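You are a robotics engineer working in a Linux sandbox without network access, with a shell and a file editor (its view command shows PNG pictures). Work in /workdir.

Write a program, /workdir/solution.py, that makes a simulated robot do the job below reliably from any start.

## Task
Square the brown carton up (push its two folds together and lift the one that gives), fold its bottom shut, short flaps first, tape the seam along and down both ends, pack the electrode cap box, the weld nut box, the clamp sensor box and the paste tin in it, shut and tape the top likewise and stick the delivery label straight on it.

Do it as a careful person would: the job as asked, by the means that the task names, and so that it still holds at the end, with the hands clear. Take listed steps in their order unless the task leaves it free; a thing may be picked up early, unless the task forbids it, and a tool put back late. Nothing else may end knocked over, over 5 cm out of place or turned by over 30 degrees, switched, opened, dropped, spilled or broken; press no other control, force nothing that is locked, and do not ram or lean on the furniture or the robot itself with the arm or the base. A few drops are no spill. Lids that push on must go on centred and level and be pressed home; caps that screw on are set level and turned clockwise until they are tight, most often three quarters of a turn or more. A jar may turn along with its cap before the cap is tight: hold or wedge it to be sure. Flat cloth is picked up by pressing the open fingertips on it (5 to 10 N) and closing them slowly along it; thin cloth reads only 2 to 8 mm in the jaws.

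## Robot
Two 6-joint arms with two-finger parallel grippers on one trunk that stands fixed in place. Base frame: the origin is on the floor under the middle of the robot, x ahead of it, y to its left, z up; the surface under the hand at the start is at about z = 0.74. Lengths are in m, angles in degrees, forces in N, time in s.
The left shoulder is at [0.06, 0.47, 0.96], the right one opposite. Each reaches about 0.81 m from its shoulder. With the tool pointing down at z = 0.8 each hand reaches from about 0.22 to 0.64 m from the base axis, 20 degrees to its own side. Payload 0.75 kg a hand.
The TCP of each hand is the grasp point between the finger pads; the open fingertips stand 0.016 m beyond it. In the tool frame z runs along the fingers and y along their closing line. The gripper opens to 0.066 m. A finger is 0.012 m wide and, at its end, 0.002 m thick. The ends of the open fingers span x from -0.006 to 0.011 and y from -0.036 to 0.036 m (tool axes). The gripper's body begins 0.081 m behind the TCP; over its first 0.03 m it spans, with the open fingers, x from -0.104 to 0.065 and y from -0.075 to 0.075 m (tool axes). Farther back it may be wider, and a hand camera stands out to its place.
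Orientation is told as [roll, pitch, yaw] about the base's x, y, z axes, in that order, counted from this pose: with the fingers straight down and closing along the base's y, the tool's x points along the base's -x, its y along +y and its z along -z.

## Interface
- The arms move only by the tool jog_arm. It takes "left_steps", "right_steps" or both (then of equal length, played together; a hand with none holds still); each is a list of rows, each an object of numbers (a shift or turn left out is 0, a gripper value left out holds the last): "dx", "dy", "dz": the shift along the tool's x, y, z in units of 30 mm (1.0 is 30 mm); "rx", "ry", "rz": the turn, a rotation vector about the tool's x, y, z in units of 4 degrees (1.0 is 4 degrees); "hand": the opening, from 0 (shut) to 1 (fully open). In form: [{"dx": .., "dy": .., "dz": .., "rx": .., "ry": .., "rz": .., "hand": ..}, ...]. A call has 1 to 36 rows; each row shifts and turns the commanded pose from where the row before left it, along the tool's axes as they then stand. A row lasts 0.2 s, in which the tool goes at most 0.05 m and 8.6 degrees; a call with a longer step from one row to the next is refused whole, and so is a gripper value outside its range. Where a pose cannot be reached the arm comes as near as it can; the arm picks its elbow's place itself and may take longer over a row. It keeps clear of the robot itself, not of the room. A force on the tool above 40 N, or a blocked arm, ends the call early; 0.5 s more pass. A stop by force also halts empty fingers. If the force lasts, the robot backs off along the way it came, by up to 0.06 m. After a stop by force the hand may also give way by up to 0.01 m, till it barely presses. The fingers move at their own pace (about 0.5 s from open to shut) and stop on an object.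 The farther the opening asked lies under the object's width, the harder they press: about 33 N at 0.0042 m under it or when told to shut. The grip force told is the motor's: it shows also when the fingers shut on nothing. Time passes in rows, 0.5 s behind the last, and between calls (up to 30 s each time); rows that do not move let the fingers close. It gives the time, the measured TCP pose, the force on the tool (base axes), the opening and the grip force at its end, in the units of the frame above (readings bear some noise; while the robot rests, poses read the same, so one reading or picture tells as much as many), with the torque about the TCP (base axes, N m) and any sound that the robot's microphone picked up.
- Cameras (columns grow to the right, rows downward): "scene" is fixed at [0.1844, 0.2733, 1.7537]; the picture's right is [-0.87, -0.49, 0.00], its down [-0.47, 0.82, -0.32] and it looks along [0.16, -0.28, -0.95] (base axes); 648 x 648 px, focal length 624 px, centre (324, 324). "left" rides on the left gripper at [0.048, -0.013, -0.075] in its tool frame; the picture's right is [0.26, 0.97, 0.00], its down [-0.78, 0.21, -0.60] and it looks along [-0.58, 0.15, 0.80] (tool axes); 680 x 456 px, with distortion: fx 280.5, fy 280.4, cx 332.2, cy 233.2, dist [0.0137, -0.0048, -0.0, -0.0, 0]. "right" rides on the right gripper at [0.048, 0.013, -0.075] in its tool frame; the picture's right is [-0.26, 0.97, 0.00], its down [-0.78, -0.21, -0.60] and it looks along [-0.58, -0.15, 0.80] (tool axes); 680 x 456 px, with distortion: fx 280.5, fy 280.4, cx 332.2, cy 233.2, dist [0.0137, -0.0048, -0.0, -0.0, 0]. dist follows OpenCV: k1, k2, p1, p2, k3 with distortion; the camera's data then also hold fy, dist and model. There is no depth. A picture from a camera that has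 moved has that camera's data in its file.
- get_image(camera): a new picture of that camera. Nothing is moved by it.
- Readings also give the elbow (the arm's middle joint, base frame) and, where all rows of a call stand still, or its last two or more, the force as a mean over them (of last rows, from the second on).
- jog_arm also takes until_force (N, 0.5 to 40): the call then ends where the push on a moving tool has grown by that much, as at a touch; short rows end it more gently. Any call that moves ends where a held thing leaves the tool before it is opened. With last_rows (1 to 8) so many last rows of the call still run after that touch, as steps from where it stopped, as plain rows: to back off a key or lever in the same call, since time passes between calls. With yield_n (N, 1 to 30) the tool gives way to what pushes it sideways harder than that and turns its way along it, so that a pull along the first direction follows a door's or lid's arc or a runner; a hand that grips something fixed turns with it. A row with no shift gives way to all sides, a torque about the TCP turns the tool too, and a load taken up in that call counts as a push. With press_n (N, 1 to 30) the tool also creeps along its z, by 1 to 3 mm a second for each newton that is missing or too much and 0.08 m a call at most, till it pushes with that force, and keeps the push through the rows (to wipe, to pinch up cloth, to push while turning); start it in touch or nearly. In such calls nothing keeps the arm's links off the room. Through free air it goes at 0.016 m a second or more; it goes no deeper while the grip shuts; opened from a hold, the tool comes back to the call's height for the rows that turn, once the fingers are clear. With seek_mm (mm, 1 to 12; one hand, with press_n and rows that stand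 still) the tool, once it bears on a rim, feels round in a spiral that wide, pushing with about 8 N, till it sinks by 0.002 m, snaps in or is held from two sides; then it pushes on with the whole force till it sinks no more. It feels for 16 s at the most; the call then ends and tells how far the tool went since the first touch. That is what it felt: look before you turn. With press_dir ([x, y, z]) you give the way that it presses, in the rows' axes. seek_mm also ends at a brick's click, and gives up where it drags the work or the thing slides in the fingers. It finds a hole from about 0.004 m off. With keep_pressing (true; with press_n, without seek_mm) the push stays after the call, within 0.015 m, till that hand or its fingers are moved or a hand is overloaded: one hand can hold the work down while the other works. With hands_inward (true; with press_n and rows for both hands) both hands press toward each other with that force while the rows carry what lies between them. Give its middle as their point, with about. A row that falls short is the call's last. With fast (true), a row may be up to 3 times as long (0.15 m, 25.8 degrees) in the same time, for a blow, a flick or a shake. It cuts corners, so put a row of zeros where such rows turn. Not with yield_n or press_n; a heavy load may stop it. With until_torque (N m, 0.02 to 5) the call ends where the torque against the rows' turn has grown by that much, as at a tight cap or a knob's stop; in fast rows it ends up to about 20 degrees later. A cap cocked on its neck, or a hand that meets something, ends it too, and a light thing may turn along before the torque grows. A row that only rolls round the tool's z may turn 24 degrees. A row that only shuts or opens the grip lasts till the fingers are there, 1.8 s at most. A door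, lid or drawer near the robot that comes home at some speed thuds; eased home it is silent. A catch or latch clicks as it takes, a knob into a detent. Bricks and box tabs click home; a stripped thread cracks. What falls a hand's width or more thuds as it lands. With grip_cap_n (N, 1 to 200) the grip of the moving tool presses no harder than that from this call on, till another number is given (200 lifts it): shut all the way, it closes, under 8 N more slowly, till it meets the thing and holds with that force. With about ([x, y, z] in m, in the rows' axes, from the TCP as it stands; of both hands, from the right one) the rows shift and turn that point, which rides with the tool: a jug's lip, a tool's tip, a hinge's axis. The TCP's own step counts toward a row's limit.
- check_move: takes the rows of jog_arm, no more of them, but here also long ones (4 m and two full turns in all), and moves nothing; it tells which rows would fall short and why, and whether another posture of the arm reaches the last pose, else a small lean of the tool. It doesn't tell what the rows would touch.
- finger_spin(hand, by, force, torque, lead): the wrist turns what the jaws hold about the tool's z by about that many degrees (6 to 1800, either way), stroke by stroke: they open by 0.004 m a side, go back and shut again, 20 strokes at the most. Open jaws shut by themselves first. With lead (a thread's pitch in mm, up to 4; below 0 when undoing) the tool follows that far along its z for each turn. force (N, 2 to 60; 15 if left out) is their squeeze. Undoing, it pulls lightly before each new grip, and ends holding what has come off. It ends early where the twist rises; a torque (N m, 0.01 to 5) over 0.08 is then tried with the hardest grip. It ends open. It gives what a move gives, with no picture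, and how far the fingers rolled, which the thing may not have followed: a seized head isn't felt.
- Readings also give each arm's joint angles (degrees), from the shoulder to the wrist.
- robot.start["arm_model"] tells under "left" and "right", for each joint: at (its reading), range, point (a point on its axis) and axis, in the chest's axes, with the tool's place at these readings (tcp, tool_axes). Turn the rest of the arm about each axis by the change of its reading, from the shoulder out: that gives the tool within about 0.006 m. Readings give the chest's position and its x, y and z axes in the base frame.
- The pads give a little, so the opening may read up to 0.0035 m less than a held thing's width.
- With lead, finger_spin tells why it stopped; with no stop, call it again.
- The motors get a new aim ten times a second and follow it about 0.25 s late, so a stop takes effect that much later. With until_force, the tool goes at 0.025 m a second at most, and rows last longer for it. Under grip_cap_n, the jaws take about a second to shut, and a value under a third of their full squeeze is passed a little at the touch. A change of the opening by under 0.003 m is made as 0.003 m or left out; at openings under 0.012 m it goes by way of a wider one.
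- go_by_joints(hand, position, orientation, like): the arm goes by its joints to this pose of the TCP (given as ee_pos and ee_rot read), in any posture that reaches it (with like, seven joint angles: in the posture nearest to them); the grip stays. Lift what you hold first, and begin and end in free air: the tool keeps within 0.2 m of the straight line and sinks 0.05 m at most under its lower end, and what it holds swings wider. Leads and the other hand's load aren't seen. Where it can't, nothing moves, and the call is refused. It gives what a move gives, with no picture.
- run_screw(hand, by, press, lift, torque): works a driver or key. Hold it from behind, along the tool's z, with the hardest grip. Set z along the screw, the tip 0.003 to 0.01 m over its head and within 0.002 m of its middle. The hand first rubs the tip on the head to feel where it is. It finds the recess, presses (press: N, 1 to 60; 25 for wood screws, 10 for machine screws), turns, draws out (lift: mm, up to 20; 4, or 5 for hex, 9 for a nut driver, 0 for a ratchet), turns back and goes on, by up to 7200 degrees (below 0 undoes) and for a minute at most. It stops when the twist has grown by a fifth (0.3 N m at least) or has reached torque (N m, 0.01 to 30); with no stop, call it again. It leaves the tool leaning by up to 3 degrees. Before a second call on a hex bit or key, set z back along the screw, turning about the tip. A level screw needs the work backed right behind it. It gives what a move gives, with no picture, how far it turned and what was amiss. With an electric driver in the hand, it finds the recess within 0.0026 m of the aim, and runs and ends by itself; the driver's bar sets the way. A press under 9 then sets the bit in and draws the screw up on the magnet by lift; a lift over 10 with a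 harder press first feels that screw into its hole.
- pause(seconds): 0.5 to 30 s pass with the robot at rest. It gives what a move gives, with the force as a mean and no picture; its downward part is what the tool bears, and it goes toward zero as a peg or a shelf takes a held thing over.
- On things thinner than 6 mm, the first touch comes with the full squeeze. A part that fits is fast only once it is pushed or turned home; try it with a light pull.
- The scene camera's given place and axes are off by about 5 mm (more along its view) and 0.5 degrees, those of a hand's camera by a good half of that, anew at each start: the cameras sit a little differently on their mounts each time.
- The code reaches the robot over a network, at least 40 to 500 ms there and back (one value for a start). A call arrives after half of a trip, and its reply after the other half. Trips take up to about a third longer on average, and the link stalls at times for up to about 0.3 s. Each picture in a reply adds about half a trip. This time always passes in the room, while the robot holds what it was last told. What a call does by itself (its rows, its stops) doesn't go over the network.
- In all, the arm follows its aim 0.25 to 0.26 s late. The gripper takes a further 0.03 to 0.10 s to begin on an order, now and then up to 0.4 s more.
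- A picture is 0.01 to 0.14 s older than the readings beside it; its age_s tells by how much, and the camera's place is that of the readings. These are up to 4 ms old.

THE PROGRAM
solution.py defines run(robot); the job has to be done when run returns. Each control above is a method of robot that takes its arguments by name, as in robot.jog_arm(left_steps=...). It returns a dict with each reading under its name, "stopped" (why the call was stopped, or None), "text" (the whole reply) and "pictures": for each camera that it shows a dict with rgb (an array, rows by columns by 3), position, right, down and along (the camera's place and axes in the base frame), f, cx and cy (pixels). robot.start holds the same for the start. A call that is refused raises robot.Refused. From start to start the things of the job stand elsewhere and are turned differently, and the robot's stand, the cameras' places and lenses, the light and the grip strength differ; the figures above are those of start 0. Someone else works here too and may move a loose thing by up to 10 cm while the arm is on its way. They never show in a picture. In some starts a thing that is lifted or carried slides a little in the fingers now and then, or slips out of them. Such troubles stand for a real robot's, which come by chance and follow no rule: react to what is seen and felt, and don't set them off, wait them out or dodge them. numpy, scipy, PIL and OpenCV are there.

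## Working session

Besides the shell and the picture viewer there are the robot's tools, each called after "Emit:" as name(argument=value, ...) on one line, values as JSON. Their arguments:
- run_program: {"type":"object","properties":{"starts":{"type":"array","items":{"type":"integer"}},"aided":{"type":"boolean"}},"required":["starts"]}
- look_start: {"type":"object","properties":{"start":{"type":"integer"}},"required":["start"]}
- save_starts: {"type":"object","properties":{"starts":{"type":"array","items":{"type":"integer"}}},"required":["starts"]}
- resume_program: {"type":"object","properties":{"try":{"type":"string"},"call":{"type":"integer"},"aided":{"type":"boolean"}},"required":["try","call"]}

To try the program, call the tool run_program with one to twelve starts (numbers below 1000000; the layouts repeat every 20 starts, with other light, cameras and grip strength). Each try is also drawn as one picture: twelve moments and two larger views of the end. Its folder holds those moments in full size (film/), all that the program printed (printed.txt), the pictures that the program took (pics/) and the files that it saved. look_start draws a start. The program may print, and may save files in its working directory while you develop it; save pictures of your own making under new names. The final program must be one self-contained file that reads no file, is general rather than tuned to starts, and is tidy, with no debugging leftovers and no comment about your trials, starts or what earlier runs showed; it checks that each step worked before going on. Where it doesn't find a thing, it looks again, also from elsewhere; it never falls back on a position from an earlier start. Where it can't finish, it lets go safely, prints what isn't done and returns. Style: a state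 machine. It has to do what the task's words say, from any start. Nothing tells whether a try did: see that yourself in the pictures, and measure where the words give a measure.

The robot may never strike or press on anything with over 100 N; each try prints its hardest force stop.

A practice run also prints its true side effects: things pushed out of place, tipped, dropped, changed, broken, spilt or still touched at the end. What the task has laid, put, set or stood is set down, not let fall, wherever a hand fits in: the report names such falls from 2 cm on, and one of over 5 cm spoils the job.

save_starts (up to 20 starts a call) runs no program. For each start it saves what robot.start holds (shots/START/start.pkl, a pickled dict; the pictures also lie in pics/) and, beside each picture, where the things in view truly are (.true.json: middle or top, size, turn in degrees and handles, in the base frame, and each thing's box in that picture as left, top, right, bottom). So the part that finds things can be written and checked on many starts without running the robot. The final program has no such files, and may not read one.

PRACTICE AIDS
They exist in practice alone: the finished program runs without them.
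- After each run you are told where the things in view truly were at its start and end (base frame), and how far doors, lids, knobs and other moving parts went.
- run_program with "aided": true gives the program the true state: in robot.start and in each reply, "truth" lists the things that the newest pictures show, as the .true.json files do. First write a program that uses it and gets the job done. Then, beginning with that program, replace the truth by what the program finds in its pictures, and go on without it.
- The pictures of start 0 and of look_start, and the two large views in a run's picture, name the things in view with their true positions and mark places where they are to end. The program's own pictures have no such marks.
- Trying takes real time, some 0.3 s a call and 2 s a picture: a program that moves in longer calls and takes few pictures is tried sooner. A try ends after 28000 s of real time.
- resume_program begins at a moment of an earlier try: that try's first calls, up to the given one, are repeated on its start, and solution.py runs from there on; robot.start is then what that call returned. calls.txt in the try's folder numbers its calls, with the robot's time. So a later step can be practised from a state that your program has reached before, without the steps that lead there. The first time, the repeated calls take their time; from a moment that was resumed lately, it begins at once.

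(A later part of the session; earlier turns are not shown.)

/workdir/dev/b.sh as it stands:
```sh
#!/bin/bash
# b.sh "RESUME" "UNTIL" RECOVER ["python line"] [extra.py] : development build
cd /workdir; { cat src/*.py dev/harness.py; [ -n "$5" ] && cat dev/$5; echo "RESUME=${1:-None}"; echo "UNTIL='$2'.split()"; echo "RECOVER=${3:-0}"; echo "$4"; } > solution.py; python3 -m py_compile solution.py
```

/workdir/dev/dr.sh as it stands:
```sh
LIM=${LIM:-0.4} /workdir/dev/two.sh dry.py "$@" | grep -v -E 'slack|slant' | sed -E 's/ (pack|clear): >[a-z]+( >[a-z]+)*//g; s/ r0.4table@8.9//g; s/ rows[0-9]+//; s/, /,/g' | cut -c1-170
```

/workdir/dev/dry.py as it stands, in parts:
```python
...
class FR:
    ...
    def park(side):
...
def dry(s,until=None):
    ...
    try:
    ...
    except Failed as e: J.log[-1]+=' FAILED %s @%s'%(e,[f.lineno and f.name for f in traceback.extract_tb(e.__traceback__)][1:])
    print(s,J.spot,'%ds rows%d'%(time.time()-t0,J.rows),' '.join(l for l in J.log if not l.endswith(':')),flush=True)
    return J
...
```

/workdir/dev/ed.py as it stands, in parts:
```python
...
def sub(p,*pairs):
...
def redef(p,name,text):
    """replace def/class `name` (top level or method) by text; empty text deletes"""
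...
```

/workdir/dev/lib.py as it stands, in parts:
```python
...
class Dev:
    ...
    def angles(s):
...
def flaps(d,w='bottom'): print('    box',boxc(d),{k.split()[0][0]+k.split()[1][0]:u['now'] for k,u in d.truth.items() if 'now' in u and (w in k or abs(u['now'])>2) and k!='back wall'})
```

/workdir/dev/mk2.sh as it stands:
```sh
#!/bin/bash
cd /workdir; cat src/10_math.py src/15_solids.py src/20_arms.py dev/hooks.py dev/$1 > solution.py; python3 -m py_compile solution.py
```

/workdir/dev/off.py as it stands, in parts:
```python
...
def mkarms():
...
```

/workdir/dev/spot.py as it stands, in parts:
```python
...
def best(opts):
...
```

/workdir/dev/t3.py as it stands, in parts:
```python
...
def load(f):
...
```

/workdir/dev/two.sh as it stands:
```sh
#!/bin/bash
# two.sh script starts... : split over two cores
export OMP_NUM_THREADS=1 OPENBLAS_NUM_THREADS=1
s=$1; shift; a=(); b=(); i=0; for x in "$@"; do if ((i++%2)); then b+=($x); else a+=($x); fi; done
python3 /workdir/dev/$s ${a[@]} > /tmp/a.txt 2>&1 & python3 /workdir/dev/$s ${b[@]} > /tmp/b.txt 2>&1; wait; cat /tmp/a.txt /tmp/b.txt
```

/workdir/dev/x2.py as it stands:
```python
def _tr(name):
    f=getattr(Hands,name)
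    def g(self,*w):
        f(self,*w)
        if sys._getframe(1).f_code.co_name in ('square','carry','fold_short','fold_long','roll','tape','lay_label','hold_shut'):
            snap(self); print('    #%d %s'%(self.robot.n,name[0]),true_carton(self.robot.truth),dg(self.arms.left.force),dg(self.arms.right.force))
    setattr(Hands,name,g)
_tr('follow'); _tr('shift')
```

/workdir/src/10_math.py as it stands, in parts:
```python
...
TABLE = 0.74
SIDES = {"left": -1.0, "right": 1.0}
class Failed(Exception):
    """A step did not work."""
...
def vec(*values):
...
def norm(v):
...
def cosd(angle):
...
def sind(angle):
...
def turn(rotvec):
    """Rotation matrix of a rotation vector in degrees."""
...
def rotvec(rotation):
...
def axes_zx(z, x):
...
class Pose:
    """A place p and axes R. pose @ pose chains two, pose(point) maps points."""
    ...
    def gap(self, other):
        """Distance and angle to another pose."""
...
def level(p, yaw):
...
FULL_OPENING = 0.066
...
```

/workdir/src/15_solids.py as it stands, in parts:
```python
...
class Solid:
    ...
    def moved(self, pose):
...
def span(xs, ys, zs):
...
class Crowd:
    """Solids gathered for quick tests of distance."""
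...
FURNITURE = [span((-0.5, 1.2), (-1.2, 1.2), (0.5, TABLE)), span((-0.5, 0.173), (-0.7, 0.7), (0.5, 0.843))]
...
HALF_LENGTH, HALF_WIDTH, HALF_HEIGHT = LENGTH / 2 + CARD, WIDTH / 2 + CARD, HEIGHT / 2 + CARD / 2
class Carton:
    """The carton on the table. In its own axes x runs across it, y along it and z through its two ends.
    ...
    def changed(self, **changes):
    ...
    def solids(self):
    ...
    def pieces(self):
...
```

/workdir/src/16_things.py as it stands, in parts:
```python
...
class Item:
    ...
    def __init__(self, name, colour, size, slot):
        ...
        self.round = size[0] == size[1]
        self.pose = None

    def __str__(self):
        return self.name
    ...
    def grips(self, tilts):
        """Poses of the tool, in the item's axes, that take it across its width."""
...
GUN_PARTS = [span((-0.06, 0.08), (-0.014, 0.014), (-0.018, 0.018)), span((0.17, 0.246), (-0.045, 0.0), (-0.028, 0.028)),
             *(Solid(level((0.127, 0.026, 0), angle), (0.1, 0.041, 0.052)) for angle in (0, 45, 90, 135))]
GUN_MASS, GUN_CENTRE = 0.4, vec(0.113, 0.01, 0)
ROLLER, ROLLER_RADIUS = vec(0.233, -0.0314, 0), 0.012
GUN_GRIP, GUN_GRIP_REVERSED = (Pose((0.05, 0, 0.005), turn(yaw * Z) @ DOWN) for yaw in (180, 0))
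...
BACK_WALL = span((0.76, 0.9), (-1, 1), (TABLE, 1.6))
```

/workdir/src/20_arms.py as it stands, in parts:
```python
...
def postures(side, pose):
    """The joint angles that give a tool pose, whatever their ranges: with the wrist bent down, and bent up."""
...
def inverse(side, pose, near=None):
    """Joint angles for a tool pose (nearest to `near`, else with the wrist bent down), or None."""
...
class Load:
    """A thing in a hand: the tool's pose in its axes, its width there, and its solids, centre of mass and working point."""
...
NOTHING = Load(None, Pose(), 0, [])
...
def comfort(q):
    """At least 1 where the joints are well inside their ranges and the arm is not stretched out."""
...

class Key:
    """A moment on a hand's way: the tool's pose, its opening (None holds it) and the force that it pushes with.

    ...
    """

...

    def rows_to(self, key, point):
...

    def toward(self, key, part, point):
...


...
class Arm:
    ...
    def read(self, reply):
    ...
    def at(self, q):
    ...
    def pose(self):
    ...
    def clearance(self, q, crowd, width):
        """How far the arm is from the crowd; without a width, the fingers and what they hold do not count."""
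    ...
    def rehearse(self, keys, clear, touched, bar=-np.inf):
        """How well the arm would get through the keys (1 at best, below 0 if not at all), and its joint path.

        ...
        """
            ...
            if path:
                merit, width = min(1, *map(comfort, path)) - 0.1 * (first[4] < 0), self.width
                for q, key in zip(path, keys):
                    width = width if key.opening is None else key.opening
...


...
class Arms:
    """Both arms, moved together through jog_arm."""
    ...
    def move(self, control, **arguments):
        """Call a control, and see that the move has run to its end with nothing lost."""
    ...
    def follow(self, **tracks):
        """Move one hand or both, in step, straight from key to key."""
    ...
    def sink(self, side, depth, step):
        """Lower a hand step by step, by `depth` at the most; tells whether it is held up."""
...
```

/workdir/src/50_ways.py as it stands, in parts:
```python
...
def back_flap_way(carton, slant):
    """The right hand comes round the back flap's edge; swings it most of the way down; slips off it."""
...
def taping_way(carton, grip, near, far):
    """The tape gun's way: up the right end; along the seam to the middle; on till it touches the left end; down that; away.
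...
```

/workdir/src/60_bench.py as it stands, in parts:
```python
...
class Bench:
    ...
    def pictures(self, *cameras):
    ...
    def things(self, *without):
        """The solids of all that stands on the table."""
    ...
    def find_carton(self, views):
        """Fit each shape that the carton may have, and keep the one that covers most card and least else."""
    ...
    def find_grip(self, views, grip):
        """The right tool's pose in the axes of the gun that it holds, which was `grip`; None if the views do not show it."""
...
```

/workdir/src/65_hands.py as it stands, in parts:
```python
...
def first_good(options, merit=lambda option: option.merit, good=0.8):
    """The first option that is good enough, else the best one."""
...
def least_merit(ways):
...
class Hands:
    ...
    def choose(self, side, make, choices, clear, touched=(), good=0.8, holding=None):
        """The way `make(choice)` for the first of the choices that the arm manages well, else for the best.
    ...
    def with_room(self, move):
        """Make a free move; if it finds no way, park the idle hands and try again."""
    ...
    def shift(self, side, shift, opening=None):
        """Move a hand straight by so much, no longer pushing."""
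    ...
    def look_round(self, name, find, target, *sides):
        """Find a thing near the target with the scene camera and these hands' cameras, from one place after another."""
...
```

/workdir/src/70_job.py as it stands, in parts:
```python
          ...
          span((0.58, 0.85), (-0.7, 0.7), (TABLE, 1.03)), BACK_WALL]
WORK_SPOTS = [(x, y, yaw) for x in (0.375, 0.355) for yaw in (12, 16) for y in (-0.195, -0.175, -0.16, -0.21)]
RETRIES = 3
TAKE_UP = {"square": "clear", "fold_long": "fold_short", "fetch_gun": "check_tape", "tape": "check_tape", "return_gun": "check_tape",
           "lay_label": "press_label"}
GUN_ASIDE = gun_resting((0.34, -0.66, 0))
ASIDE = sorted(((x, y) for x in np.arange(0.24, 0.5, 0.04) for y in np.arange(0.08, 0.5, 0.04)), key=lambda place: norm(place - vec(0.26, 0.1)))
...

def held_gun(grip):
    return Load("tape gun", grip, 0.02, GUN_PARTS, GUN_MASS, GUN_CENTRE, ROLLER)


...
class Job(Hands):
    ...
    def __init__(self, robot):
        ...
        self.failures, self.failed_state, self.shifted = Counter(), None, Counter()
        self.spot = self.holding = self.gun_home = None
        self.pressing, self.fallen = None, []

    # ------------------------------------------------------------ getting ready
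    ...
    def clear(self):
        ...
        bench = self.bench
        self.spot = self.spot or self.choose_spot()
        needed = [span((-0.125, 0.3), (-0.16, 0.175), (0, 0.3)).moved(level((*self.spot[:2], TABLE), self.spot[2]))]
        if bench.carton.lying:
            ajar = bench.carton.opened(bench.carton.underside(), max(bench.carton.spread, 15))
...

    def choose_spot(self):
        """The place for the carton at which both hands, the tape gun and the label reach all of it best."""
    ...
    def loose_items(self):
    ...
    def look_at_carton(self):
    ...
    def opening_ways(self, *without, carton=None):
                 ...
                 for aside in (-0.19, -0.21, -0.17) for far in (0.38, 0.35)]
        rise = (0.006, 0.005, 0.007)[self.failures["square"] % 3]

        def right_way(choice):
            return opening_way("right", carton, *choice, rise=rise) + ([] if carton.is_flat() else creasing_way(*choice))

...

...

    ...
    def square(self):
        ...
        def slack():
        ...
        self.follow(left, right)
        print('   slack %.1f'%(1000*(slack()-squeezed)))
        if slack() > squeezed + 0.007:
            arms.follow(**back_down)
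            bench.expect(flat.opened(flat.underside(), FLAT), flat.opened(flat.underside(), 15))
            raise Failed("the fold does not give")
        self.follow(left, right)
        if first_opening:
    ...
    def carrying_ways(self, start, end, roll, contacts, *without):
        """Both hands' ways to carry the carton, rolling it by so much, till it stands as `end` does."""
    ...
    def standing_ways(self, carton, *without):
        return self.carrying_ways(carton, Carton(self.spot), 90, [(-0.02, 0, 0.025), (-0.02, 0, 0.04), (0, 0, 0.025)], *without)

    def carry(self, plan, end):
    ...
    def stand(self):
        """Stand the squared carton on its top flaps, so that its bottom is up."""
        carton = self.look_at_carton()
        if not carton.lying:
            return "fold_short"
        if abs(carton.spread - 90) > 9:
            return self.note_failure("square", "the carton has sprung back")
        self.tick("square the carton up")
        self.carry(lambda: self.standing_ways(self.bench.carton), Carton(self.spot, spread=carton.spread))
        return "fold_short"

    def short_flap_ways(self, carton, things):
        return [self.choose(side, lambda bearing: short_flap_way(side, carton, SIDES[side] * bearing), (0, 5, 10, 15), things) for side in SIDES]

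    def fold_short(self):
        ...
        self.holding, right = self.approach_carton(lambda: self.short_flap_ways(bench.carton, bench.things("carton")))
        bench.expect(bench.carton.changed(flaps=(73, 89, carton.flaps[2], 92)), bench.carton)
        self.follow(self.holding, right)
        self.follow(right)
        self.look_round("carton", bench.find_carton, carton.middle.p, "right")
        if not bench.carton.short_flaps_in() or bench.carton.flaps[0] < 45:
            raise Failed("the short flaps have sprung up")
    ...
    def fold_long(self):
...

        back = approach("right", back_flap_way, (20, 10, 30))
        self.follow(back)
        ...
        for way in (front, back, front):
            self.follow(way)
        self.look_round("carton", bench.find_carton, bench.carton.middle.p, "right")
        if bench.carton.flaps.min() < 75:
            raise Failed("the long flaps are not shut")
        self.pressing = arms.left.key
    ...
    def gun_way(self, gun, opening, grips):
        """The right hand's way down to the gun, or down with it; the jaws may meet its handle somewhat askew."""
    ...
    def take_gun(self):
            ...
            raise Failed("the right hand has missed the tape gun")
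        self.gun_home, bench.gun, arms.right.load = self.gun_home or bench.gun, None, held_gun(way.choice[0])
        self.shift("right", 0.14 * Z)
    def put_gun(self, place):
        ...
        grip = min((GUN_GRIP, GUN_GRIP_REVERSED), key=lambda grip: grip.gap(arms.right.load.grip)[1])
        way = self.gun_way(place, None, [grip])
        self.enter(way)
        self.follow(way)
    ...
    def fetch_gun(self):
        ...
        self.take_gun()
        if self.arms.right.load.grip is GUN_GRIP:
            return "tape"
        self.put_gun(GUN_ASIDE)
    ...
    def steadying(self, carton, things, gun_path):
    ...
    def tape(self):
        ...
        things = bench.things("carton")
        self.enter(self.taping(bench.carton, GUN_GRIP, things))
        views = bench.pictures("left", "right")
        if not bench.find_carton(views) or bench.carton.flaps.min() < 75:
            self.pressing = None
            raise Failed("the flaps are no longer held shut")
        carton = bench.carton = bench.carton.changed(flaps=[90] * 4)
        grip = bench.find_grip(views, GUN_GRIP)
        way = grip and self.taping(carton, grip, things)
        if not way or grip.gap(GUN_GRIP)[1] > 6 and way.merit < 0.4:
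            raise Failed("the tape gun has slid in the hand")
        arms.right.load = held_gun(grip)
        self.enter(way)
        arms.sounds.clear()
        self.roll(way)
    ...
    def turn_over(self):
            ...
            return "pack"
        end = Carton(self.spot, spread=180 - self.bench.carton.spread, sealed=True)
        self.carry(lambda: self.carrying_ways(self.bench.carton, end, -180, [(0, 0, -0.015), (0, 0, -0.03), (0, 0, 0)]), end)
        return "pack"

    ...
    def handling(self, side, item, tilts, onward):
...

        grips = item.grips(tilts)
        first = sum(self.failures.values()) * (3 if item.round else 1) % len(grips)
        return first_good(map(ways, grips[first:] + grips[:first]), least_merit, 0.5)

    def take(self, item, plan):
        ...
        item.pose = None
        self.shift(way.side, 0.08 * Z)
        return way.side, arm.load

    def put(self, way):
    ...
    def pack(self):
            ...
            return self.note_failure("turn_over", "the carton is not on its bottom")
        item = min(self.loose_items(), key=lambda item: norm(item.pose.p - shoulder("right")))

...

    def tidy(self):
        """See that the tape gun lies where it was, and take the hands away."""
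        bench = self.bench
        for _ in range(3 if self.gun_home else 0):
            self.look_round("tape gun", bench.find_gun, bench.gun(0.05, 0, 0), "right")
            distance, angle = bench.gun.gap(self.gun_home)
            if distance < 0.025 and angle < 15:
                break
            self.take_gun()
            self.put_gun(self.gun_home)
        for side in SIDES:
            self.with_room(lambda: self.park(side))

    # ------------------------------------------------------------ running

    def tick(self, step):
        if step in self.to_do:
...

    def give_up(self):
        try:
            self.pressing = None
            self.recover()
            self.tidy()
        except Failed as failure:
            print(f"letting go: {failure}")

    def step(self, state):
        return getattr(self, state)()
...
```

```bash
cd /workdir; grep -A8 "#213 .*== tape\|t5[0-9][0-9] cpu.* == tape" runs/102_start10/log.txt | head -12 | cut -c1-160; cat > /tmp/a.py <<'E'
exec(open('/workdir/dev/off.py').read())
A=mkarms(); arm=A['right']
c=Carton((0.361,-0.213,13.5),flaps=[90]*4)
for droop in (0,4,7.4,12,16,20):
  for sealed in (False,True):
    c=Carton((0.361,-0.213,13.5 if not sealed else 16),flaps=[90]*4,sealed=sealed)
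    grip=GUN_GRIP@Pose(R=turn(droop*Y))
    keys=sum(taping_way(c,grip,-50,60),[])
    a=copy.copy(arm); a.load=held_gun(grip); a.width=0.02
    m,path=a.rehearse(keys,Crowd([BACK_WALL]),Crowd(FURNITURE))
    fine=[]
    for k0,k1 in zip(keys[3:7],keys[4:8]):
        n=k0.rows_to(k1,a.load.point); fine+=[k0.toward(k1,i/n,a.load.point) for i in range(1,n+1)]
    q=min(path,key=lambda q:norm(a.at(q).p-keys[3].pose.p)); out=[]
    for k in fine:
        q=min(postures('right',k.pose),key=lambda x:np.abs(x-q).sum()); out.append('%d/%d/%d'%tuple(q[3:]))
    print(droop,sealed,'%.1f'%m,' '.join(out[:16]))
E
python /tmp/a.py
```

```text
#213 t524 cpu34 pic85 == tape
   #213 enter r 0.9 (-50,60)
   #219 t536 carton ok (361,-213,13.5) sp87 [90,89,91,90] | (365,-215,13.0) z876 sp88.2 b[90,90,90,90] t[-3,0,3,0]
   #219 t536 grip ok [-2,-2,1] [ 0.2  7.4 -0. ]
   #219 enter r 0.7 (-50,60)
   NOTE #223 t563 heard: rip, rip
    #224 f (365,-215,12.8) z876 sp88.2 b[90,90,90,90] t[-3,0,3,0] [-4,5,24] [3,-4,-9]
   FAILED #224 an arm cannot follow its path ['tape', 'roll', 'g', 'follow', 'follow']
tape: an arm cannot follow its path
0 False 0.9 -45/-56/76 -45/-52/75 -45/-48/73 -43/-43/69 -39/-38/63 -34/-32/54 -25/-27/42 -11/-23/25 0/-22/12 10/-23/-1 21/-24/-14 27/-25/-20 33/-27/-25 37/-28/-29 42/-30/-32 45/-32/-35
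0 True -0.5 -40/-75/58 -39/-72/56 -37/-69/54 -34/-66/50 -30/-62/45 -26/-58/39 -20/-53/32 -13/-50/23 -7/-49/16 -2/-48/9 3/-49/2 7/-49/0 10/-49/-2 14/-50/-4 18/-50/-6 21/-51/-8
4 False 0.9 -54/-55/82 -54/-51/82 -54/-47/81 -53/-42/78 -51/-36/73 -47/-29/67 -39/-23/56 -24/-17/37 -8/-15/19 10/-15/-1 27/-17/-20 35/-18/-27 41/-20/-33 47/-22/-38 51/-24/-42 54/-26/-45
4 True -0.6 -46/-71/62 -45/-68/61 -44/-65/59 -41/-61/55 -37/-56/51 -33/-51/45 -26/-47/37 -18/-42/27 -11/-41/20 -4/-40/11 2/-40/3 7/-40/0 11/-41/-3 15/-41/-6 19/-42/-8 23/-43/-11
7.4 False 0.7 -61/-54/88 -62/-51/88 -62/-47/88 -62/-41/85 -61/-35/83 -59/-28/78 -55/-20/71 -42/-13/55 -21/-10/32 9/-9/0 37/-11/-30 46/-13/-39 53/-15/-45 58/-18/-50 62/-20/-53 65/-23/-55
7.4 True -0.3 -52/-68/66 -51/-65/65 -50/-62/64 -47/-58/60 -44/-52/56 -39/-47/50 -33/-41/43 -24/-36/33 -16/-34/24 -7/-33/14 1/-33/3 7/-33/0 12/-33/-4 16/-34/-7 21/-35/-11 25/-36/-14
12 False 0.3 109/55/-84 108/51/-84 107/48/-83 105/42/-84 104/35/-84 103/28/-85 102/20/-86 100/11/-87 106/6/-95 179/1/-171 76/-6/-69 80/-8/-73 82/-11/-74 83/-14/-75 84/-16/-75 84/-19/-75
12 True -0.0 -60/-65/71 -59/-62/71 -58/-59/70 -56/-54/67 -53/-48/64 -49/-42/59 -44/-36/53 -34/-29/43 -25/-26/32 -13/-24/19 0/-24/4 6/-24/0 13/-24/-5 19/-25/-10 25/-26/-15 30/-27/-19
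16 False 0.4 102/56/-79 100/52/-78 99/49/-76 97/43/-76 94/37/-75 90/30/-73 84/22/-69 72/14/-59 57/8/-46 14/5/-6 -43/7/49 -56/9/63 -63/11/71 -68/13/77 -72/16/81 -74/18/84
16 True 0.1 -66/-63/77 -66/-60/76 -66/-57/76 -64/-52/74 -62/-46/72 -59/-39/69 -55/-32/63 -47/-24/55 -37/-20/43 -22/-17/27 -2/-16/7 6/-16/0 15/-17/-8 23/-17/-15 31/-19/-21 37/-20/-26
20 False 0.8 95/57/-74 93/54/-72 91/51/-70 89/45/-69 85/39/-67 79/32/-63 71/25/-56 55/18/-43 39/14/-29 12/11/-4 -18/12/24 -29/13/36 -38/14/46 -45/16/54 -51/17/60 -55/19/65
20 True 0.3 -73/-62/82 -73/-59/82 -73/-56/82 -72/-50/81 -71/-44/80 -70/-37/78 -68/-30/76 -63/-21/70 -55/-16/61 -39/-11/44 -8/-9/13 6/-9/-1 21/-9/-14 33/-11/-25 43/-12/-33 50/-14/-40
```

```bash
cd /workdir; cat dev/ed.py; cat > /tmp/e.py <<'E'
exec(open('/workdir/dev/ed.py').read())
# wrist margin in rehearsals
sub('src/20_arms.py','''class Key:
    """A moment''','''def least_bend(a, b):
    """How near the wrist comes to being straight between two sets of joint angles."""
    start, end = (q[4] * vec(cosd(q[3]), sind(q[3])) for q in (a, b))
    part = np.clip(start @ (start - end) / max(norm(end - start) ** 2, 1e-9), 0, 1)
    return norm(start + part * (end - start)) * (a[4] * b[4] > 0)


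class Key:
    """A moment''')
sub('src/20_arms.py','''                merit, width = min(1, *map(comfort, path)) - 0.1 * (first[4] < 0), self.width
''','''                bend = min(map(least_bend, [first] + path, path))
                merit, width = min(1, (bend - 2) / 12, *map(comfort, path)) - 0.1 * (first[4] < 0), self.width
''')
redef('src/20_arms.py','grip','''    def grip(self, side, opening, force=200):
        self[side].opening = opening
        self.move(self.robot.jog_arm, grip_cap_n=force, **{side + "_steps": [{"hand": float(np.clip(opening / FULL_OPENING, 0, 1))}]})
''')
redef('src/50_ways.py','taping_way','''def gun_over(carton, y, z, lean, tip=0):
    """The tape gun's pose with its roller at this place in the carton's middle plane."""
    return carton.pose @ Pose((0, y, z), axes_zx(-X, vec(0, -sind(lean), -cosd(lean))) @ turn(tip * Y)) @ Pose(-ROLLER)


def taping_way(carton, grip, near, far, tip):
    """The tape gun's way: up the right end; along the seam to the middle; on till it touches the left end; down that; away.

    `grip` is the tool's pose in the gun's axes, `near` and `far` are the gun's leans at the two ends. Over the first edge
    it is tipped sideways by `tip`, to keep the wrist bent. Going down, the roller is apt to dig in, so it bears lightly,
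    and is eased off and pressed on again after each short stretch.
    """
    def key(y, z, lean, push=(0, 0), pace=0.008, tip=0):
        return Key(gun_over(carton, y, z, lean, tip) @ grip, None, carton.pose.R @ vec(0, *push), pace)

    end, top = HALF_LENGTH + ROLLER_RADIUS, HALF_HEIGHT + ROLLER_RADIUS
    stations = HALF_HEIGHT - vec(0.016, 0.029, 0.042, 0.055)
    low = stations[-1]
    rising = [key(-end - 0.03, low + 0.01, near), key(-end, low, near, pace=0.006), key(-end, low, near, (7, 0)),
              key(-end, top, near, (7, 3), 0.005), key(-end + 0.004, top + 0.01, near + 10, (4, 3), 0.004, tip),
              key(-HALF_LENGTH + 0.01, top + 0.01, -15, (3, 0), 0.004, tip)]
    along = [key(-HALF_LENGTH + 0.014, top, -5, (2, -9), 0.004), key(0, top, -5, (1, -9))]
    corner = [(HALF_LENGTH + 0.02 * cosd(angle), HALF_HEIGHT + 0.02 * sind(angle)) for angle in (75, 45, 15)]
    onward = [key(HALF_LENGTH - 0.008, top, -5, (1, -9))]
    onward += [key(y, z, lean, pace=0.004) for (y, z), lean in zip(corner, np.linspace(-5, far, 5)[1:4])]
    onward += [key(end + 0.01, stations[0], far, pace=0.005), key(end, stations[0], far, (-7, 0), 0.004)]
    down = []
    for above, below in zip(stations, stations[1:]):
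        down += [key(end, above, far, (-2, 0)), key(end, below, far, (-3, 0), 0.004), key(end + 0.005, below, far, pace=0.004),
                 key(end, below, far, (-7, 0), 0.003)]
    away = [key(end + 0.005, low, far), key(end + 0.035, low + 0.01, 45), key(end + 0.06, low + 0.05, 25),
            key(end + 0.06, top + 0.1, 0, pace=0.012)]
    return [rising, along, onward, down, away]
''')
E
python /tmp/e.py; cat > /tmp/a.py <<'E'
exec(open('/workdir/dev/off.py').read())
A=mkarms(); arm=A['right']
for sealed in (False,True):
 for spot in ((0.362,-0.2,14),(0.362,-0.2,18)):
  for droop in (-10,-5,0,4,8,12,16,20,24):
    c=Carton(spot,flaps=[90]*4,sealed=sealed)
    grip=GUN_GRIP@Pose(R=turn(droop*Y)); o=[]
    for tip in (0,-5,5,-10,10):
      keys=sum(taping_way(c,grip,-50,56,tip),[])
      a=copy.copy(arm); a.load=held_gun(grip); a.width=0.02
      m,path=a.rehearse(keys,Crowd([BACK_WALL]),Crowd(FURNITURE)); o.append('%5.1f%s'%(m,'' if not path else '-+'[int(path[0][4]>0)]))
    print(sealed,spot[2],droop,*o)
E
python /tmp/a.py
```

```text
import re
def sub(p,*pairs):
    p='/workdir/'+p; s=open(p).read()
    for a,b in zip(pairs[::2],pairs[1::2]):
        assert s.count(a)==1,(p,a,s.count(a)); s=s.replace(a,b)
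    open(p,'w').write(s)
def redef(p,name,text):
    """replace def/class `name` (top level or method) by text; empty text deletes"""
    p='/workdir/'+p; L=open(p).read().split('\n'); text=text.strip('\n'); dep=lambda l:len(l)-len(l.lstrip())
    idx=[i for i,l in enumerate(L) if re.match(r'\s*(def|class) %s\b'%name,l) and (not text or dep(l)==dep(text))]
    assert len(idx)==1,(name,idx); i=idx[0]; j=i+1
    while j<len(L) and (not L[j].strip() or dep(L[j])>dep(L[i])): j+=1
    if text:
        while not L[j-1].strip(): j-=1
        L[i:j]=text.split('\n')
    else: del L[i:j]
    open(p,'w').write('\n'.join(L))
False 14 -10   0.9-   0.9-   0.9-   0.9-   0.8-
False 14 -5   0.9-   0.9-   0.9-   0.9-   0.8-
False 14 0   0.9-   0.9-   0.9-   0.7-   0.9-
False 14 4   0.9-   0.6-   0.9-   0.3-   0.9-
False 14 8   0.5-   0.2-   0.8-  -0.2+   0.8-
False 14 12  -0.2+  -0.2+   0.2-  -0.2+   0.4-
False 14 16  -0.2+   0.4+  -0.2+   0.5+  -0.0-
False 14 20   0.7+   0.8+   0.4+   0.9+  -0.3-
False 14 24   0.4+   0.4+   0.4+   0.4+   0.4+
False 18 -10   0.9-   0.9-   0.9-   0.9-   0.9-
False 18 -5   0.9-   0.9-   0.9-   0.9-   0.9-
False 18 0   0.9-   0.9-   0.9-   0.9-   0.9-
False 18 4   0.9-   0.9-   0.9-   0.8-   0.9-
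False 18 8   0.6-   0.5-   0.6-   0.4-   0.6-
False 18 12   0.0-  -0.0-   0.0-  -0.2+   0.0-
False 18 16   0.1+   0.1+   0.1+   0.1+  -0.3-
False 18 20   0.6+   0.6+   0.6+   0.6+   0.5+
False 18 24   1.0+   1.0+   1.0+   1.0+   1.0+
True 14 -10  -inf  -inf  -inf  -inf  -inf
True 14 -5  -inf  -inf  -inf  -inf  -inf
True 14 0   0.3-   0.3-   0.3-   0.3-   0.3-
True 14 4   0.2-   0.2-   0.2-   0.2-   0.2-
True 14 8   0.5-   0.5-   0.5-   0.5-   0.5-
True 14 12   0.8-   0.8-   0.8-   0.8-   0.6-
True 14 16   0.9-   0.8-   0.9-   0.5-   0.7-
True 14 20   0.5-   0.3-   0.7-  -0.2+   0.7-
True 14 24  -0.2+  -0.2+   0.1-  -0.2+   0.2-
True 18 -10  -inf  -inf  -inf  -inf  -inf
True 18 -5  -0.5-  -0.5-  -0.5-  -0.5-  -0.5-
True 18 0  -0.1-  -0.1-  -0.1-  -0.1-  -0.1-
True 18 4   0.2-   0.2-   0.2-   0.2-   0.2-
True 18 8   0.4-   0.4-   0.4-   0.4-   0.4-
True 18 12   0.7-   0.7-   0.7-   0.7-   0.7-
True 18 16   0.9-   0.9-   0.9-   0.9-   0.9-
True 18 20   0.6-   0.6-   0.6-   0.5-   0.6-
True 18 24  -0.2+  -0.2+  -0.2+  -0.2+  -0.2+
```

```bash
cd /workdir; cat > /tmp/a.py <<'E'
exec(open('/workdir/dev/off.py').read())
A=mkarms(); arm=A['right']
for sealed in (False,True):
 for spot in ((0.362,-0.2,12),(0.362,-0.2,16),(0.362,-0.2,20),(0.375,-0.18,16)):
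  o=[]
  for droop in (-10,-5,0,4,8,12,16,20,24):
    c=Carton(spot,flaps=[90]*4,sealed=sealed)
    grip=GUN_GRIP@Pose(R=turn(droop*Y)); best=(-9,)
    for near in (-50,-58,-43,-38):
     for tip in (0,10,-10):
      keys=sum(taping_way(c,grip,near,56,tip),[])
      a=copy.copy(arm); a.load=held_gun(grip); a.width=0.02
      m,path=a.rehearse(keys,Crowd([BACK_WALL]),Crowd(FURNITURE))
      if m>best[0]+0.05 and best[0]<0.6: best=(m,near,tip)
    o.append('%d:%.1f%s'%(droop,best[0],str(best[1:]).replace(' ','')))
  print(sealed,spot,*o)
E
python /tmp/a.py
```

```text
False (0.362, -0.2, 12) -10:0.8(-50,0) -5:0.9(-50,0) 0:0.9(-50,0) 4:0.9(-50,0) 8:0.9(-50,10) 12:0.8(-50,10) 16:0.7(-50,-10) 20:0.6(-50,0) 24:-0.2(-50,0)
False (0.362, -0.2, 16) -10:0.9(-50,0) -5:0.9(-50,0) 0:0.9(-50,0) 4:0.9(-50,0) 8:0.6(-50,10) 12:0.1(-50,10) 16:0.3(-50,-10) 20:0.7(-50,0) 24:0.9(-50,0)
False (0.362, -0.2, 20) -10:0.9(-50,0) -5:0.9(-50,0) 0:0.9(-50,0) 4:0.9(-50,0) 8:0.6(-50,0) 12:-0.2(-50,0) 16:-0.2(-50,0) 20:0.6(-50,0) 24:1.0(-50,0)
False (0.375, -0.18, 16) -10:0.9(-50,0) -5:0.9(-50,0) 0:0.9(-50,0) 4:0.9(-50,0) 8:0.7(-50,0) 12:0.5(-50,10) 16:0.3(-50,-10) 20:0.5(-50,0) 24:-0.2(-50,0)
True (0.362, -0.2, 12) -10:-9.0() -5:-9.0() 0:0.5(-38,0) 4:0.7(-43,0) 8:0.7(-50,0) 12:0.9(-50,0) 16:0.9(-50,0) 20:0.8(-50,10) 24:0.4(-50,10)
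True (0.362, -0.2, 16) -10:-9.0() -5:-0.0(-43,0) 0:-0.1(-50,0) 4:0.2(-50,0) 8:0.5(-50,0) 12:0.7(-50,0) 16:0.9(-50,0) 20:0.5(-50,0) 24:-0.0(-50,10)
True (0.362, -0.2, 20) -10:-9.0() -5:-0.5(-50,0) 0:-0.1(-50,0) 4:0.2(-50,0) 8:0.3(-50,0) 12:0.6(-50,0) 16:0.8(-50,0) 20:0.6(-50,0) 24:0.0(-50,0)
True (0.375, -0.18, 16) -10:-9.0() -5:0.3(-38,0) 0:0.5(-50,0) 4:0.4(-50,0) 8:0.5(-50,0) 12:0.8(-50,0) 16:0.9(-50,0) 20:0.7(-50,0) 24:0.3(-50,10)
```

```bash
cd /workdir; cat > /tmp/a.py <<'E'
exec(open('/workdir/dev/off.py').read())
A=mkarms(); arm=A['right']
for spot in ((0.362,-0.2,16),(0.355,-0.19,16),(0.375,-0.2,16),(0.39,-0.2,16)):
  for droop in (-5,0,4):
    c=Carton(spot,flaps=[90]*4,sealed=True)
    grip=GUN_GRIP@Pose(R=turn(droop*Y)); o=[]
    for near,far in ((-50,60),(-43,60),(-43,56),(-43,52),(-38,52)):
      keys=sum(taping_way(c,grip,near,far,0),[])
      a=copy.copy(arm); a.load=held_gun(grip); a.width=0.02
      m,path=a.rehearse(keys,Crowd([BACK_WALL]),Crowd(FURNITURE))
      if path is None: o.append('X'); continue
      cf=[comfort(q) for q in path]; i=int(np.argmin(cf)); cl=[a.clearance(q,Crowd(FURNITURE),None)/0.015 for q in path]; j=int(np.argmin(cl))
      o.append('%.1f(c%.1f@%d%s f%.1f@%d)'%(m,cf[i],i,str(path[i].round().astype(int).tolist()).replace(' ','') if cf[i]<0.6 else '',cl[j],j))
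    print(spot,droop,*o)
E
python /tmp/a.py
```

```text
(0.362, -0.2, 16) -5 -0.4(c0.0@1[-18,35,150,-30,-98,47] f-0.4@39) -0.4(c0.1@1[-15,30,153,-27,-96,42] f-0.4@39) -0.0(c0.1@1[-15,30,153,-27,-96,42] f-0.0@38) 0.0(c0.1@1[-15,30,153,-27,-96,42] f0.2@38) 0.2(c0.3@1[-12,27,154,-25,-95,38] f0.2@37)
(0.362, -0.2, 16) 0 -0.4(c0.6@1[-21,32,150,-37,-91,49] f-0.4@39) -0.4(c0.7@1 f-0.4@39) -0.1(c0.7@1 f-0.1@38) 0.6(c0.7@1 f0.6@38) 0.6(c0.9@1 f0.6@37)
(0.362, -0.2, 16) 4 -0.6(c1.0@1 f-0.6@39) -0.6(c1.2@1 f-0.6@39) 0.2(c1.2@1 f0.2@37) 0.9(c1.2@1 f0.9@37) 0.9(c1.4@1 f0.9@36)
(0.355, -0.19, 16) -5 X X X X 0.0(c0.1@1[-10,27,156,-23,-97,37] f0.2@36)
(0.355, -0.19, 16) 0 -0.8(c0.4@1[-19,32,152,-35,-93,48] f-0.8@39) -0.8(c0.6@1 f-0.8@39) -0.1(c0.6@1 f-0.1@37) 0.5(c0.6@1 f0.6@37) 0.6(c0.8@1 f0.6@36)
(0.355, -0.19, 16) 4 -0.6(c0.9@1 f-0.6@38) -0.6(c1.1@1 f-0.6@38) 0.2(c1.1@1 f0.2@38) 0.9(c1.1@1 f0.9@38) 0.9(c1.3@1 f0.9@37)
(0.375, -0.2, 16) -5 0.1(c0.2@1[-17,35,148,-29,-96,49] f0.1@39) 0.1(c0.3@1[-14,30,150,-26,-94,43] f0.1@39) 0.2(c0.3@1[-14,30,150,-26,-94,43] f0.5@38) 0.2(c0.3@1[-14,30,150,-26,-94,43] f1.0@38) 0.3(c0.4@1[-11,27,152,-24,-93,39] f1.0@37)
(0.375, -0.2, 16) 0 0.2(c0.7@1 f0.2@39) 0.2(c0.9@1 f0.2@39) 0.5(c0.9@1 f0.5@38) 0.8(c0.9@1 f0.9@38) 0.9(c1.1@1 f0.9@37)
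(0.375, -0.2, 16) 4 0.1(c1.1@1 f0.1@39) 0.1(c1.4@1 f0.1@39) 0.4(c1.4@1 f0.4@38) 0.9(c1.4@1 f1.0@38) 0.9(c1.5@1 f1.0@37)
(0.39, -0.2, 16) -5 0.3(c0.4@1[-15,35,145,-28,-93,50] f0.5@39) 0.4(c0.5@1[-13,30,148,-25,-92,44] f0.5@39) 0.4(c0.5@1[-13,30,148,-25,-92,44] f1.0@37) 0.4(c0.5@1[-13,30,148,-25,-92,44] f1.5@37) 0.5(c0.6@1 f1.5@36)
(0.39, -0.2, 16) 0 0.8(c0.9@1 f1.0@39) 0.9(c1.1@1 f1.0@39) 0.9(c1.1@1 f1.4@38) 0.9(c1.1@1 f1.7@38) 0.9(c1.2@1 f1.7@37)
(0.39, -0.2, 16) 4 0.9(c1.3@1 f1.0@39) 0.9(c1.4@39 f1.0@39) 0.9(c1.5@1 f1.3@38) 0.9(c1.5@1 f1.7@38) 0.9(c1.7@1 f1.7@37)
```

```bash
cd /workdir; cat > /tmp/e.py <<'E'
exec(open('/workdir/dev/ed.py').read())
J='src/70_job.py'
sub(J,'''WORK_SPOTS = [(x, y, yaw) for x in (0.375, 0.355) for yaw in (12, 16) for y in (-0.195, -0.175, -0.16, -0.21)]
RETRIES = 3
TAKE_UP = {"square": "clear", "fold_long": "fold_short", "fetch_gun": "check_tape", "tape": "check_tape", "return_gun": "check_tape",
           "lay_label": "press_label"}
''','''WORK_SPOTS = {False: [vec(x, y, yaw) for x in (0.375, 0.355) for yaw in (13, 16) for y in (-0.195, -0.175, -0.16, -0.21)],
              True: [vec(x, y, yaw) for x in (0.39, 0.375, 0.36) for yaw in (19, 22, 16) for y in (-0.195, -0.18, -0.165, -0.21)]}
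FOLDING_DRIFT = {False: vec(-0.015, -0.005, 0), True: vec(-0.01, -0.002, -4)}
RETRIES = 5
TAKE_UP = {"square": "clear", "fold_long": "fold_short", "fetch_gun": "check_tape", "seat_gun": "check_tape", "tape": "check_tape",
           "return_gun": "check_tape", "lay_label": "press_label"}
''',
'''def held_gun(grip):
    return Load("tape gun", grip, 0.02, GUN_PARTS, GUN_MASS, GUN_CENTRE, ROLLER)
''','''def held_gun(grip, droops=()):
    """The tape gun as a load, with the room that it takes if its head sinks in the fingers by these angles."""
    parts = [part.moved(grip @ Pose(R=turn(-droop * Y)) @ grip.inverse()) for droop in (0, *droops) for part in GUN_PARTS]
    return Load("tape gun", grip, 0.02, parts, GUN_MASS, GUN_CENTRE, ROLLER)
''',
'''        self.spot = self.holding = self.gun_home = None
        self.pressing, self.fallen = None, []
''','''        self.holding = self.pressing = self.gun_home = None
        self.spots, self.fallen, self.rise = {}, [], 0.0065
''',
'''        self.spot = self.spot or self.choose_spot()
        needed = [span((-0.125, 0.3), (-0.16, 0.175), (0, 0.3)).moved(level((*self.spot[:2], TABLE), self.spot[2]))]
''','''        for sealed in {False, True} - set(self.spots):
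            self.spots[sealed] = self.choose_spot(sealed)
        needed = [span((-0.125, 0.3), (-0.16, 0.175), (0, 0.3)).moved(level((x, y, TABLE), yaw)) for x, y, yaw in self.spots.values()]
''',
'''        rise = (0.006, 0.005, 0.007)[self.failures["square"] % 3]

''','''
''','rise=rise)','rise=self.rise)',
'''        print('   slack %.1f'%(1000*(slack()-squeezed)))
        if slack() > squeezed + 0.007:
''','''        print('   slack %.1f'%(1000*(slack()-squeezed)))
        if slack() < squeezed - 0.008:
            self.rise -= 0.0011
        if slack() > squeezed + 0.007:
            self.rise += 0.0008
''',
'''Carton(self.spot), 90,''','''Carton(self.spots[False]), 90,''',
'''Carton(self.spot, spread=carton.spread))''','''Carton(self.spots[False], spread=carton.spread))''',
'''    def short_flap_ways(self''','''    def turning_ways(self, start, end, *without):
        return self.carrying_ways(start, end, -180, [(0, 0, -0.015), (0, 0, -0.03), (0, 0, 0)], *without)

    def keep_at_spot(self):
        """Carry the standing carton back to its spot if it has strayed from there."""
        carton = self.bench.carton
        end = carton.changed(place=self.spots[carton.sealed])
        x, y, yaw = carton.place - end.place

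        def plan():
            return self.carrying_ways(self.bench.carton, end, 0, [(0, 0, 0.025), (0, 0, 0.01)])

        if (np.hypot(x, y) > 0.03 or not -6 < yaw < 9) and least_merit(plan()) > 0.1:
            self.carry(plan, end)
            self.look_at_carton()

    def short_flap_ways(self''',
'''        carton = self.look_at_carton()
        if carton.lying:
            return "stand"
        self.holding''','''        if self.look_at_carton().lying:
            return "stand"
        self.keep_at_spot()
        self.holding''',
'''        self.look_round("carton", bench.find_carton, carton.middle.p, "right")
        if not bench.carton.short''','''        self.look_round("carton", bench.find_carton, bench.carton.middle.p, "right")
        if not bench.carton.short''','(73, 89, carton.flaps[2], 92)','(73, 89, bench.carton.flaps[2], 92)',
'''None, held_gun(way.choice[0])''','''None, held_gun(way.choice[0], GUN_DROOPS)''',
'''        way = self.gun_way(place, None, [grip])
''','''        arms.right.load = held_gun(grip, GUN_DROOPS)
        way = self.gun_way(place, None, [grip])
''',
'''is GUN_GRIP:
            return "tape"''','''is GUN_GRIP:
            return "seat_gun"''',
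'''        end = Carton(self.spot, spread=180 - self.bench.carton.spread, sealed=True)
        self.carry(lambda: self.carrying_ways(self.bench.carton, end, -180, [(0, 0, -0.015), (0, 0, -0.03), (0, 0, 0)]), end)
''','''        end = Carton(self.spots[True], spread=180 - self.bench.carton.spread, sealed=True)
        self.carry(lambda: self.turning_ways(self.bench.carton, end), end)
''',
'''        item = min(self.loose_items()''','''        self.keep_at_spot()
        item = min(self.loose_items()''',
'''        grips = item.grips(tilts)
        first = sum(self.failures.values()) * (3 if item.round else 1) % len(grips)
        return first_good(map(ways, grips[first:] + grips[:first]), least_merit, 0.5)
''','''        grips = sorted(item.grips(tilts), key=lambda grip: sum(grip.gap(tried)[1] < 35 for tried in item.failed_grips))
        return first_good(map(ways, grips), least_merit, 0.5)
''',
'''        self.follow(way)
        self.arms.grip(way.side, 0)
        if abs(arm.width - item.size[1] + 0.002) > 0.0055:
''','''        item.failed_grips.append(way.choice)
        self.follow(way)
        self.arms.grip(way.side, 0)
        if abs(arm.width - item.size[1]) > 0.008:
''','''        self.shift(way.side, 0.08 * Z)
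        return way.side''','''        self.shift(way.side, 0.08 * Z)
        item.failed_grips.pop()
        return way.side''')
redef(J,'choose_spot','''    def choose_spot(self, sealed):
        """The place for the carton, on its top or on its bottom, at which both hands and what they hold reach all of it best."""
        fixed = self.bench.things("carton", "items", "gun")

        def merits(spot):
            shut = Carton(spot + FOLDING_DRIFT[sealed], sealed=sealed, flaps=[90] * 4)
            taping = self.taping(shut, GUN_GRIP, fixed)
            yield taping.merit
            yield self.steadying(shut, fixed, (taping.path or [])[-25:]).merit
            yield least_merit(self.short_flap_ways(Carton(spot, sealed=sealed), fixed))
            if sealed:
                yield least_merit(self.turning_ways(Carton(self.spots[False], flaps=[90] * 4), Carton(spot, sealed=True), "items", "gun"))
                yield least_merit(self.label_ways(shut, "items"))

        best = (-np.inf, WORK_SPOTS[sealed][0])
        for spot in WORK_SPOTS[sealed]:
            worst = 1
            for merit in merits(spot):
                worst = min(worst, merit)
                if worst <= best[0]:
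                    break
            best = max(best, (worst, spot), key=lambda option: option[0])
            if best[0] > 0.4:
                break
        return best[1]
''')
redef(J,'taping','''    def see_grip(self, views):
        """Find how the tape gun sits in the hand; gives the angle by which its head has sunk."""
        grip = self.bench.find_grip(views, GUN_GRIP)
        if not grip:
            raise Failed("the tape gun is not to be seen in the hand")
        self.arms.right.load = held_gun(grip)
        return rotvec((GUN_GRIP.inverse() @ grip).R)[1]

    def seat_gun(self):
        """A weak grip lets the gun's head sink. Then hang it from the fingers and ease them, so that it swings back."""
        arms, bench = self.arms, self.bench
        self.enter(self.choose("right", lambda place: [[Key(gun_over(bench.carton, *place, 0) @ GUN_GRIP)]],
                               [(y, z) for y in (-0.2, -0.24, -0.16) for z in (0.1, 0.06, 0.14)], bench.things()))
        if self.see_grip(bench.pictures("right")) > 7:
            for force in (20, 15, 11, 8):
                arms.grip("right", 0, force)
            for _ in range(3):
                droop = self.see_grip(bench.pictures("right"))
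                if droop > 6:
                    arms.follow(right=[Key(arms.right.goal @ Pose(R=turn((3 - min(droop, 15)) * Y)))])
            arms.grip("right", 0)
        return "tape"

    def taping(self, carton, grip, things):
        """The gun's whole way over the carton."""
        choices = [(near, far, tip) for tip in (0, 10, -10) for far in (60, 56, 52) for near in (-50, -58, -43)]
        return self.choose("right", lambda choice: taping_way(carton, grip, *choice), choices, things, good=0.55, holding=held_gun(grip))
''')
sub(J,'''        self.enter(self.taping(bench.carton, GUN_GRIP, things))
        views = bench.pictures("left", "right")
        if not bench.find_carton(views) or bench.carton.flaps.min() < 75:
            self.pressing = None
            raise Failed("the flaps are no longer held shut")
        carton = bench.carton = bench.carton.changed(flaps=[90] * 4)
        grip = bench.find_grip(views, GUN_GRIP)
        way = grip and self.taping(carton, grip, things)
        if not way or grip.gap(GUN_GRIP)[1] > 6 and way.merit < 0.4:
            raise Failed("the tape gun has slid in the hand")
        arms.right.load = held_gun(grip)
        self.enter(way)
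''','''
        def enter():
            way = self.taping(bench.carton, arms.right.load.grip, things)
            if way.merit < 0.1:
                if self.taping(bench.carton, GUN_GRIP, things).merit < 0.1:
                    self.pressing = None
                raise Failed("the tape gun cannot reach round the carton")
            self.enter(way)
            return way

        enter()
        views = bench.pictures("left", "right")
        if not bench.find_carton(views) or bench.carton.flaps.min() < 75:
            self.pressing = None
            raise Failed("the flaps are no longer held shut")
        carton = bench.carton = bench.carton.changed(flaps=[90] * 4)
        self.see_grip(views)
        way = enter()
''')
redef(J,'tidy','''    def tidy(self):
        """See that the tape gun lies where it was."""
        bench = self.bench
        for _ in range(3 if self.gun_home else 0):
            self.look_round("tape gun", bench.find_gun, bench.gun(0.05, 0, 0), "right")
            distance, angle = bench.gun.gap(self.gun_home)
            if distance < 0.025 and angle < 15:
                return "withdraw"
            self.take_gun()
            self.put_gun(self.gun_home)
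        return "withdraw"

    def withdraw(self):
        for side in SIDES:
            self.with_room(lambda: self.park(side))
''')
redef(J,'give_up','''    def give_up(self):
        """Let go of all, put the tape gun back and take the hands away, as far as that can be done."""
        self.pressing = None
        for state in ("recover", "tidy", "free_hands", "withdraw"):
            try:
                self.step(state)
            except Failed as failure:
                print(f"{state}: {failure}")
''')
sub('src/16_things.py','''        self.pose = None

    def __str__''','''        self.pose, self.failed_grips = None, []

    def __str__''','''GUN_MASS, GUN_CENTRE = 0.4, vec(0.113, 0.01, 0)''','''GUN_MASS, GUN_CENTRE, GUN_DROOPS = 0.4, vec(0.113, 0.01, 0), (22, 43)''')
E
python /tmp/e.py; sed -i 's/print(s,J.spot,/print(s,*[str((v*(1000,1000,1)).round().astype(int).tolist()) for v in J.spots.values()],/' dev/dry.py; python - <<'E'
exec(open('/workdir/dev/off.py').read().replace("V=vec","V=vec"))
L=held_gun(GUN_GRIP,(43,)); L2=held_gun(GUN_GRIP@Pose(R=turn(43*Y)))
print(L.solids[-5].pose.p,L2.solids[1].pose.p)
E
time dev/dr.sh $(seq 0 19)
```

```text
[0.1121 0.0225 0.1114] [0.1121 0.0225 0.1114]
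0 [375,-195,13] [390,-195,19] 12s
2 [375,-195,13] [390,-195,19] 12s
4 [375,-195,13] [390,-195,19] 16s square: PARKlw PARKrw PARKlw
6 [375,-195,13] [390,-195,19] 15s
8 [375,-195,13] [390,-165,19] 13s
10 [375,-195,13] [390,-195,19] 18s square: l0.3carton@17/24 fetch_gun: r0.4q[-18,18,107,0,55,163]@0/5 return_gun: r0.4q[-18,12,103,0,65,163]@0/6
12 [375,-195,13] [390,-165,22] 18s
14 [375,-195,13] [390,-195,19] 12s
16 [375,-195,13] [390,-195,19] 12s
18 [375,-195,13] [390,-195,19] 12s
1 [375,-195,13] [360,-195,19] 32s [19s] turn_over: l0.4q[62,34,98,104,7,-110]@18/23
3 [375,-195,13] [390,-195,19] 18s square: l0.2carton@17/24 square: l0.2table@3/21
5 [375,-195,13] [390,-195,19] 12s
7 [375,-195,13] [375,-210,19] 36s [25s] turn_over: r0.3q[-8,34,101,66,108,-79]@15/29
9 [375,-195,13] [390,-195,19] 12s
11 [375,-195,13] [390,-180,19] 14s fold_long: r0.2leaf@2/13
13 [375,-195,13] [390,-195,19] 12s
15 [375,-195,13] [390,-195,19] 12s
17 [375,-195,13] [390,-195,19] 11s
19 [375,-195,13] [390,-195,19] 12s
real	2m56.043s
user	5m16.206s
sys	0m3.792s
```

```bash
cd /workdir; cat > /tmp/e.py <<'E'
exec(open('/workdir/dev/ed.py').read())
J='src/70_job.py'
sub(J,'''            yield least_merit(self.short_flap_ways(Carton(spot, sealed=sealed), fixed))
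            if sealed:
                yield least_merit(self.turning_ways(Carton(self.spots[False], flaps=[90] * 4), Carton(spot, sealed=True), "items", "gun"))
''','''            yield least_merit(self.short_flap_ways(standing, fixed))
            yield self.choose("right", lambda slant: back_flap_way(standing, slant), BACK_FLAP_SLANTS, fixed).merit
            if sealed:
                yield least_merit(self.turning_ways(Carton(self.spots[False], flaps=[90] * 4), standing, "items", "gun"))
''','''            shut = Carton(spot + FOLDING_DRIFT[sealed], sealed=sealed, flaps=[90] * 4)
''','''            standing, shut = Carton(spot, sealed=sealed), Carton(spot + FOLDING_DRIFT[sealed], sealed=sealed, flaps=[90] * 4)
            yield Crowd(fixed).distance(np.vstack(standing.pieces())) / 0.04
''','''back_flap_way, (20, 10, 30))''','''back_flap_way, BACK_FLAP_SLANTS)''','''RETRIES = 5
''','''BACK_FLAP_SLANTS = (20, 10, 30)
RETRIES = 5
''')
E
python /tmp/e.py; cat > dev/x14.py <<'E'
_g=Arms.grip
def _grip(self,side,opening,force=200):
    t=self.robot.t; _g(self,side,opening,force)
    if side=='right' and self.right.load is not NOTHING:
        print('     grip cap',force,'dt %.1f'%(self.robot.t-t),'F',self.robot.last['right_grasp_force'],'w',self.right.width)
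        if force<200: J_[0].bench.find_grip(J_[0].bench.pictures('right'),GUN_GRIP)
Arms.grip=_grip
J_=[]
_h=hook
def hook(J,P):
    J_.append(J); J.spots={False:vec(0.375,-0.195,13),True:vec(0.39,-0.195,19)}
    for it in J.bench.items: it.failed_grips=[]
    _h(J,P)
exec(open('/workdir/dev/x2.py').read())
E
dev/b.sh "('102_start13',210)" "turn_over" 0 "" x14.py; dev/dr.sh 11 7 1 9
```

```text
11 [375,-195,13] [360,-195,19] 20s [9s] turn_over: l0.4q[62,34,98,104,7,-110]@18/23
1 [375,-195,13] [360,-195,19] 31s [19s] turn_over: l0.4q[62,34,98,104,7,-110]@18/23
7 [375,-195,13] [375,-210,19] 35s [23s] turn_over: r0.3q[-8,34,101,66,108,-79]@15/29
9 [375,-195,13] [390,-195,19] 12s
```

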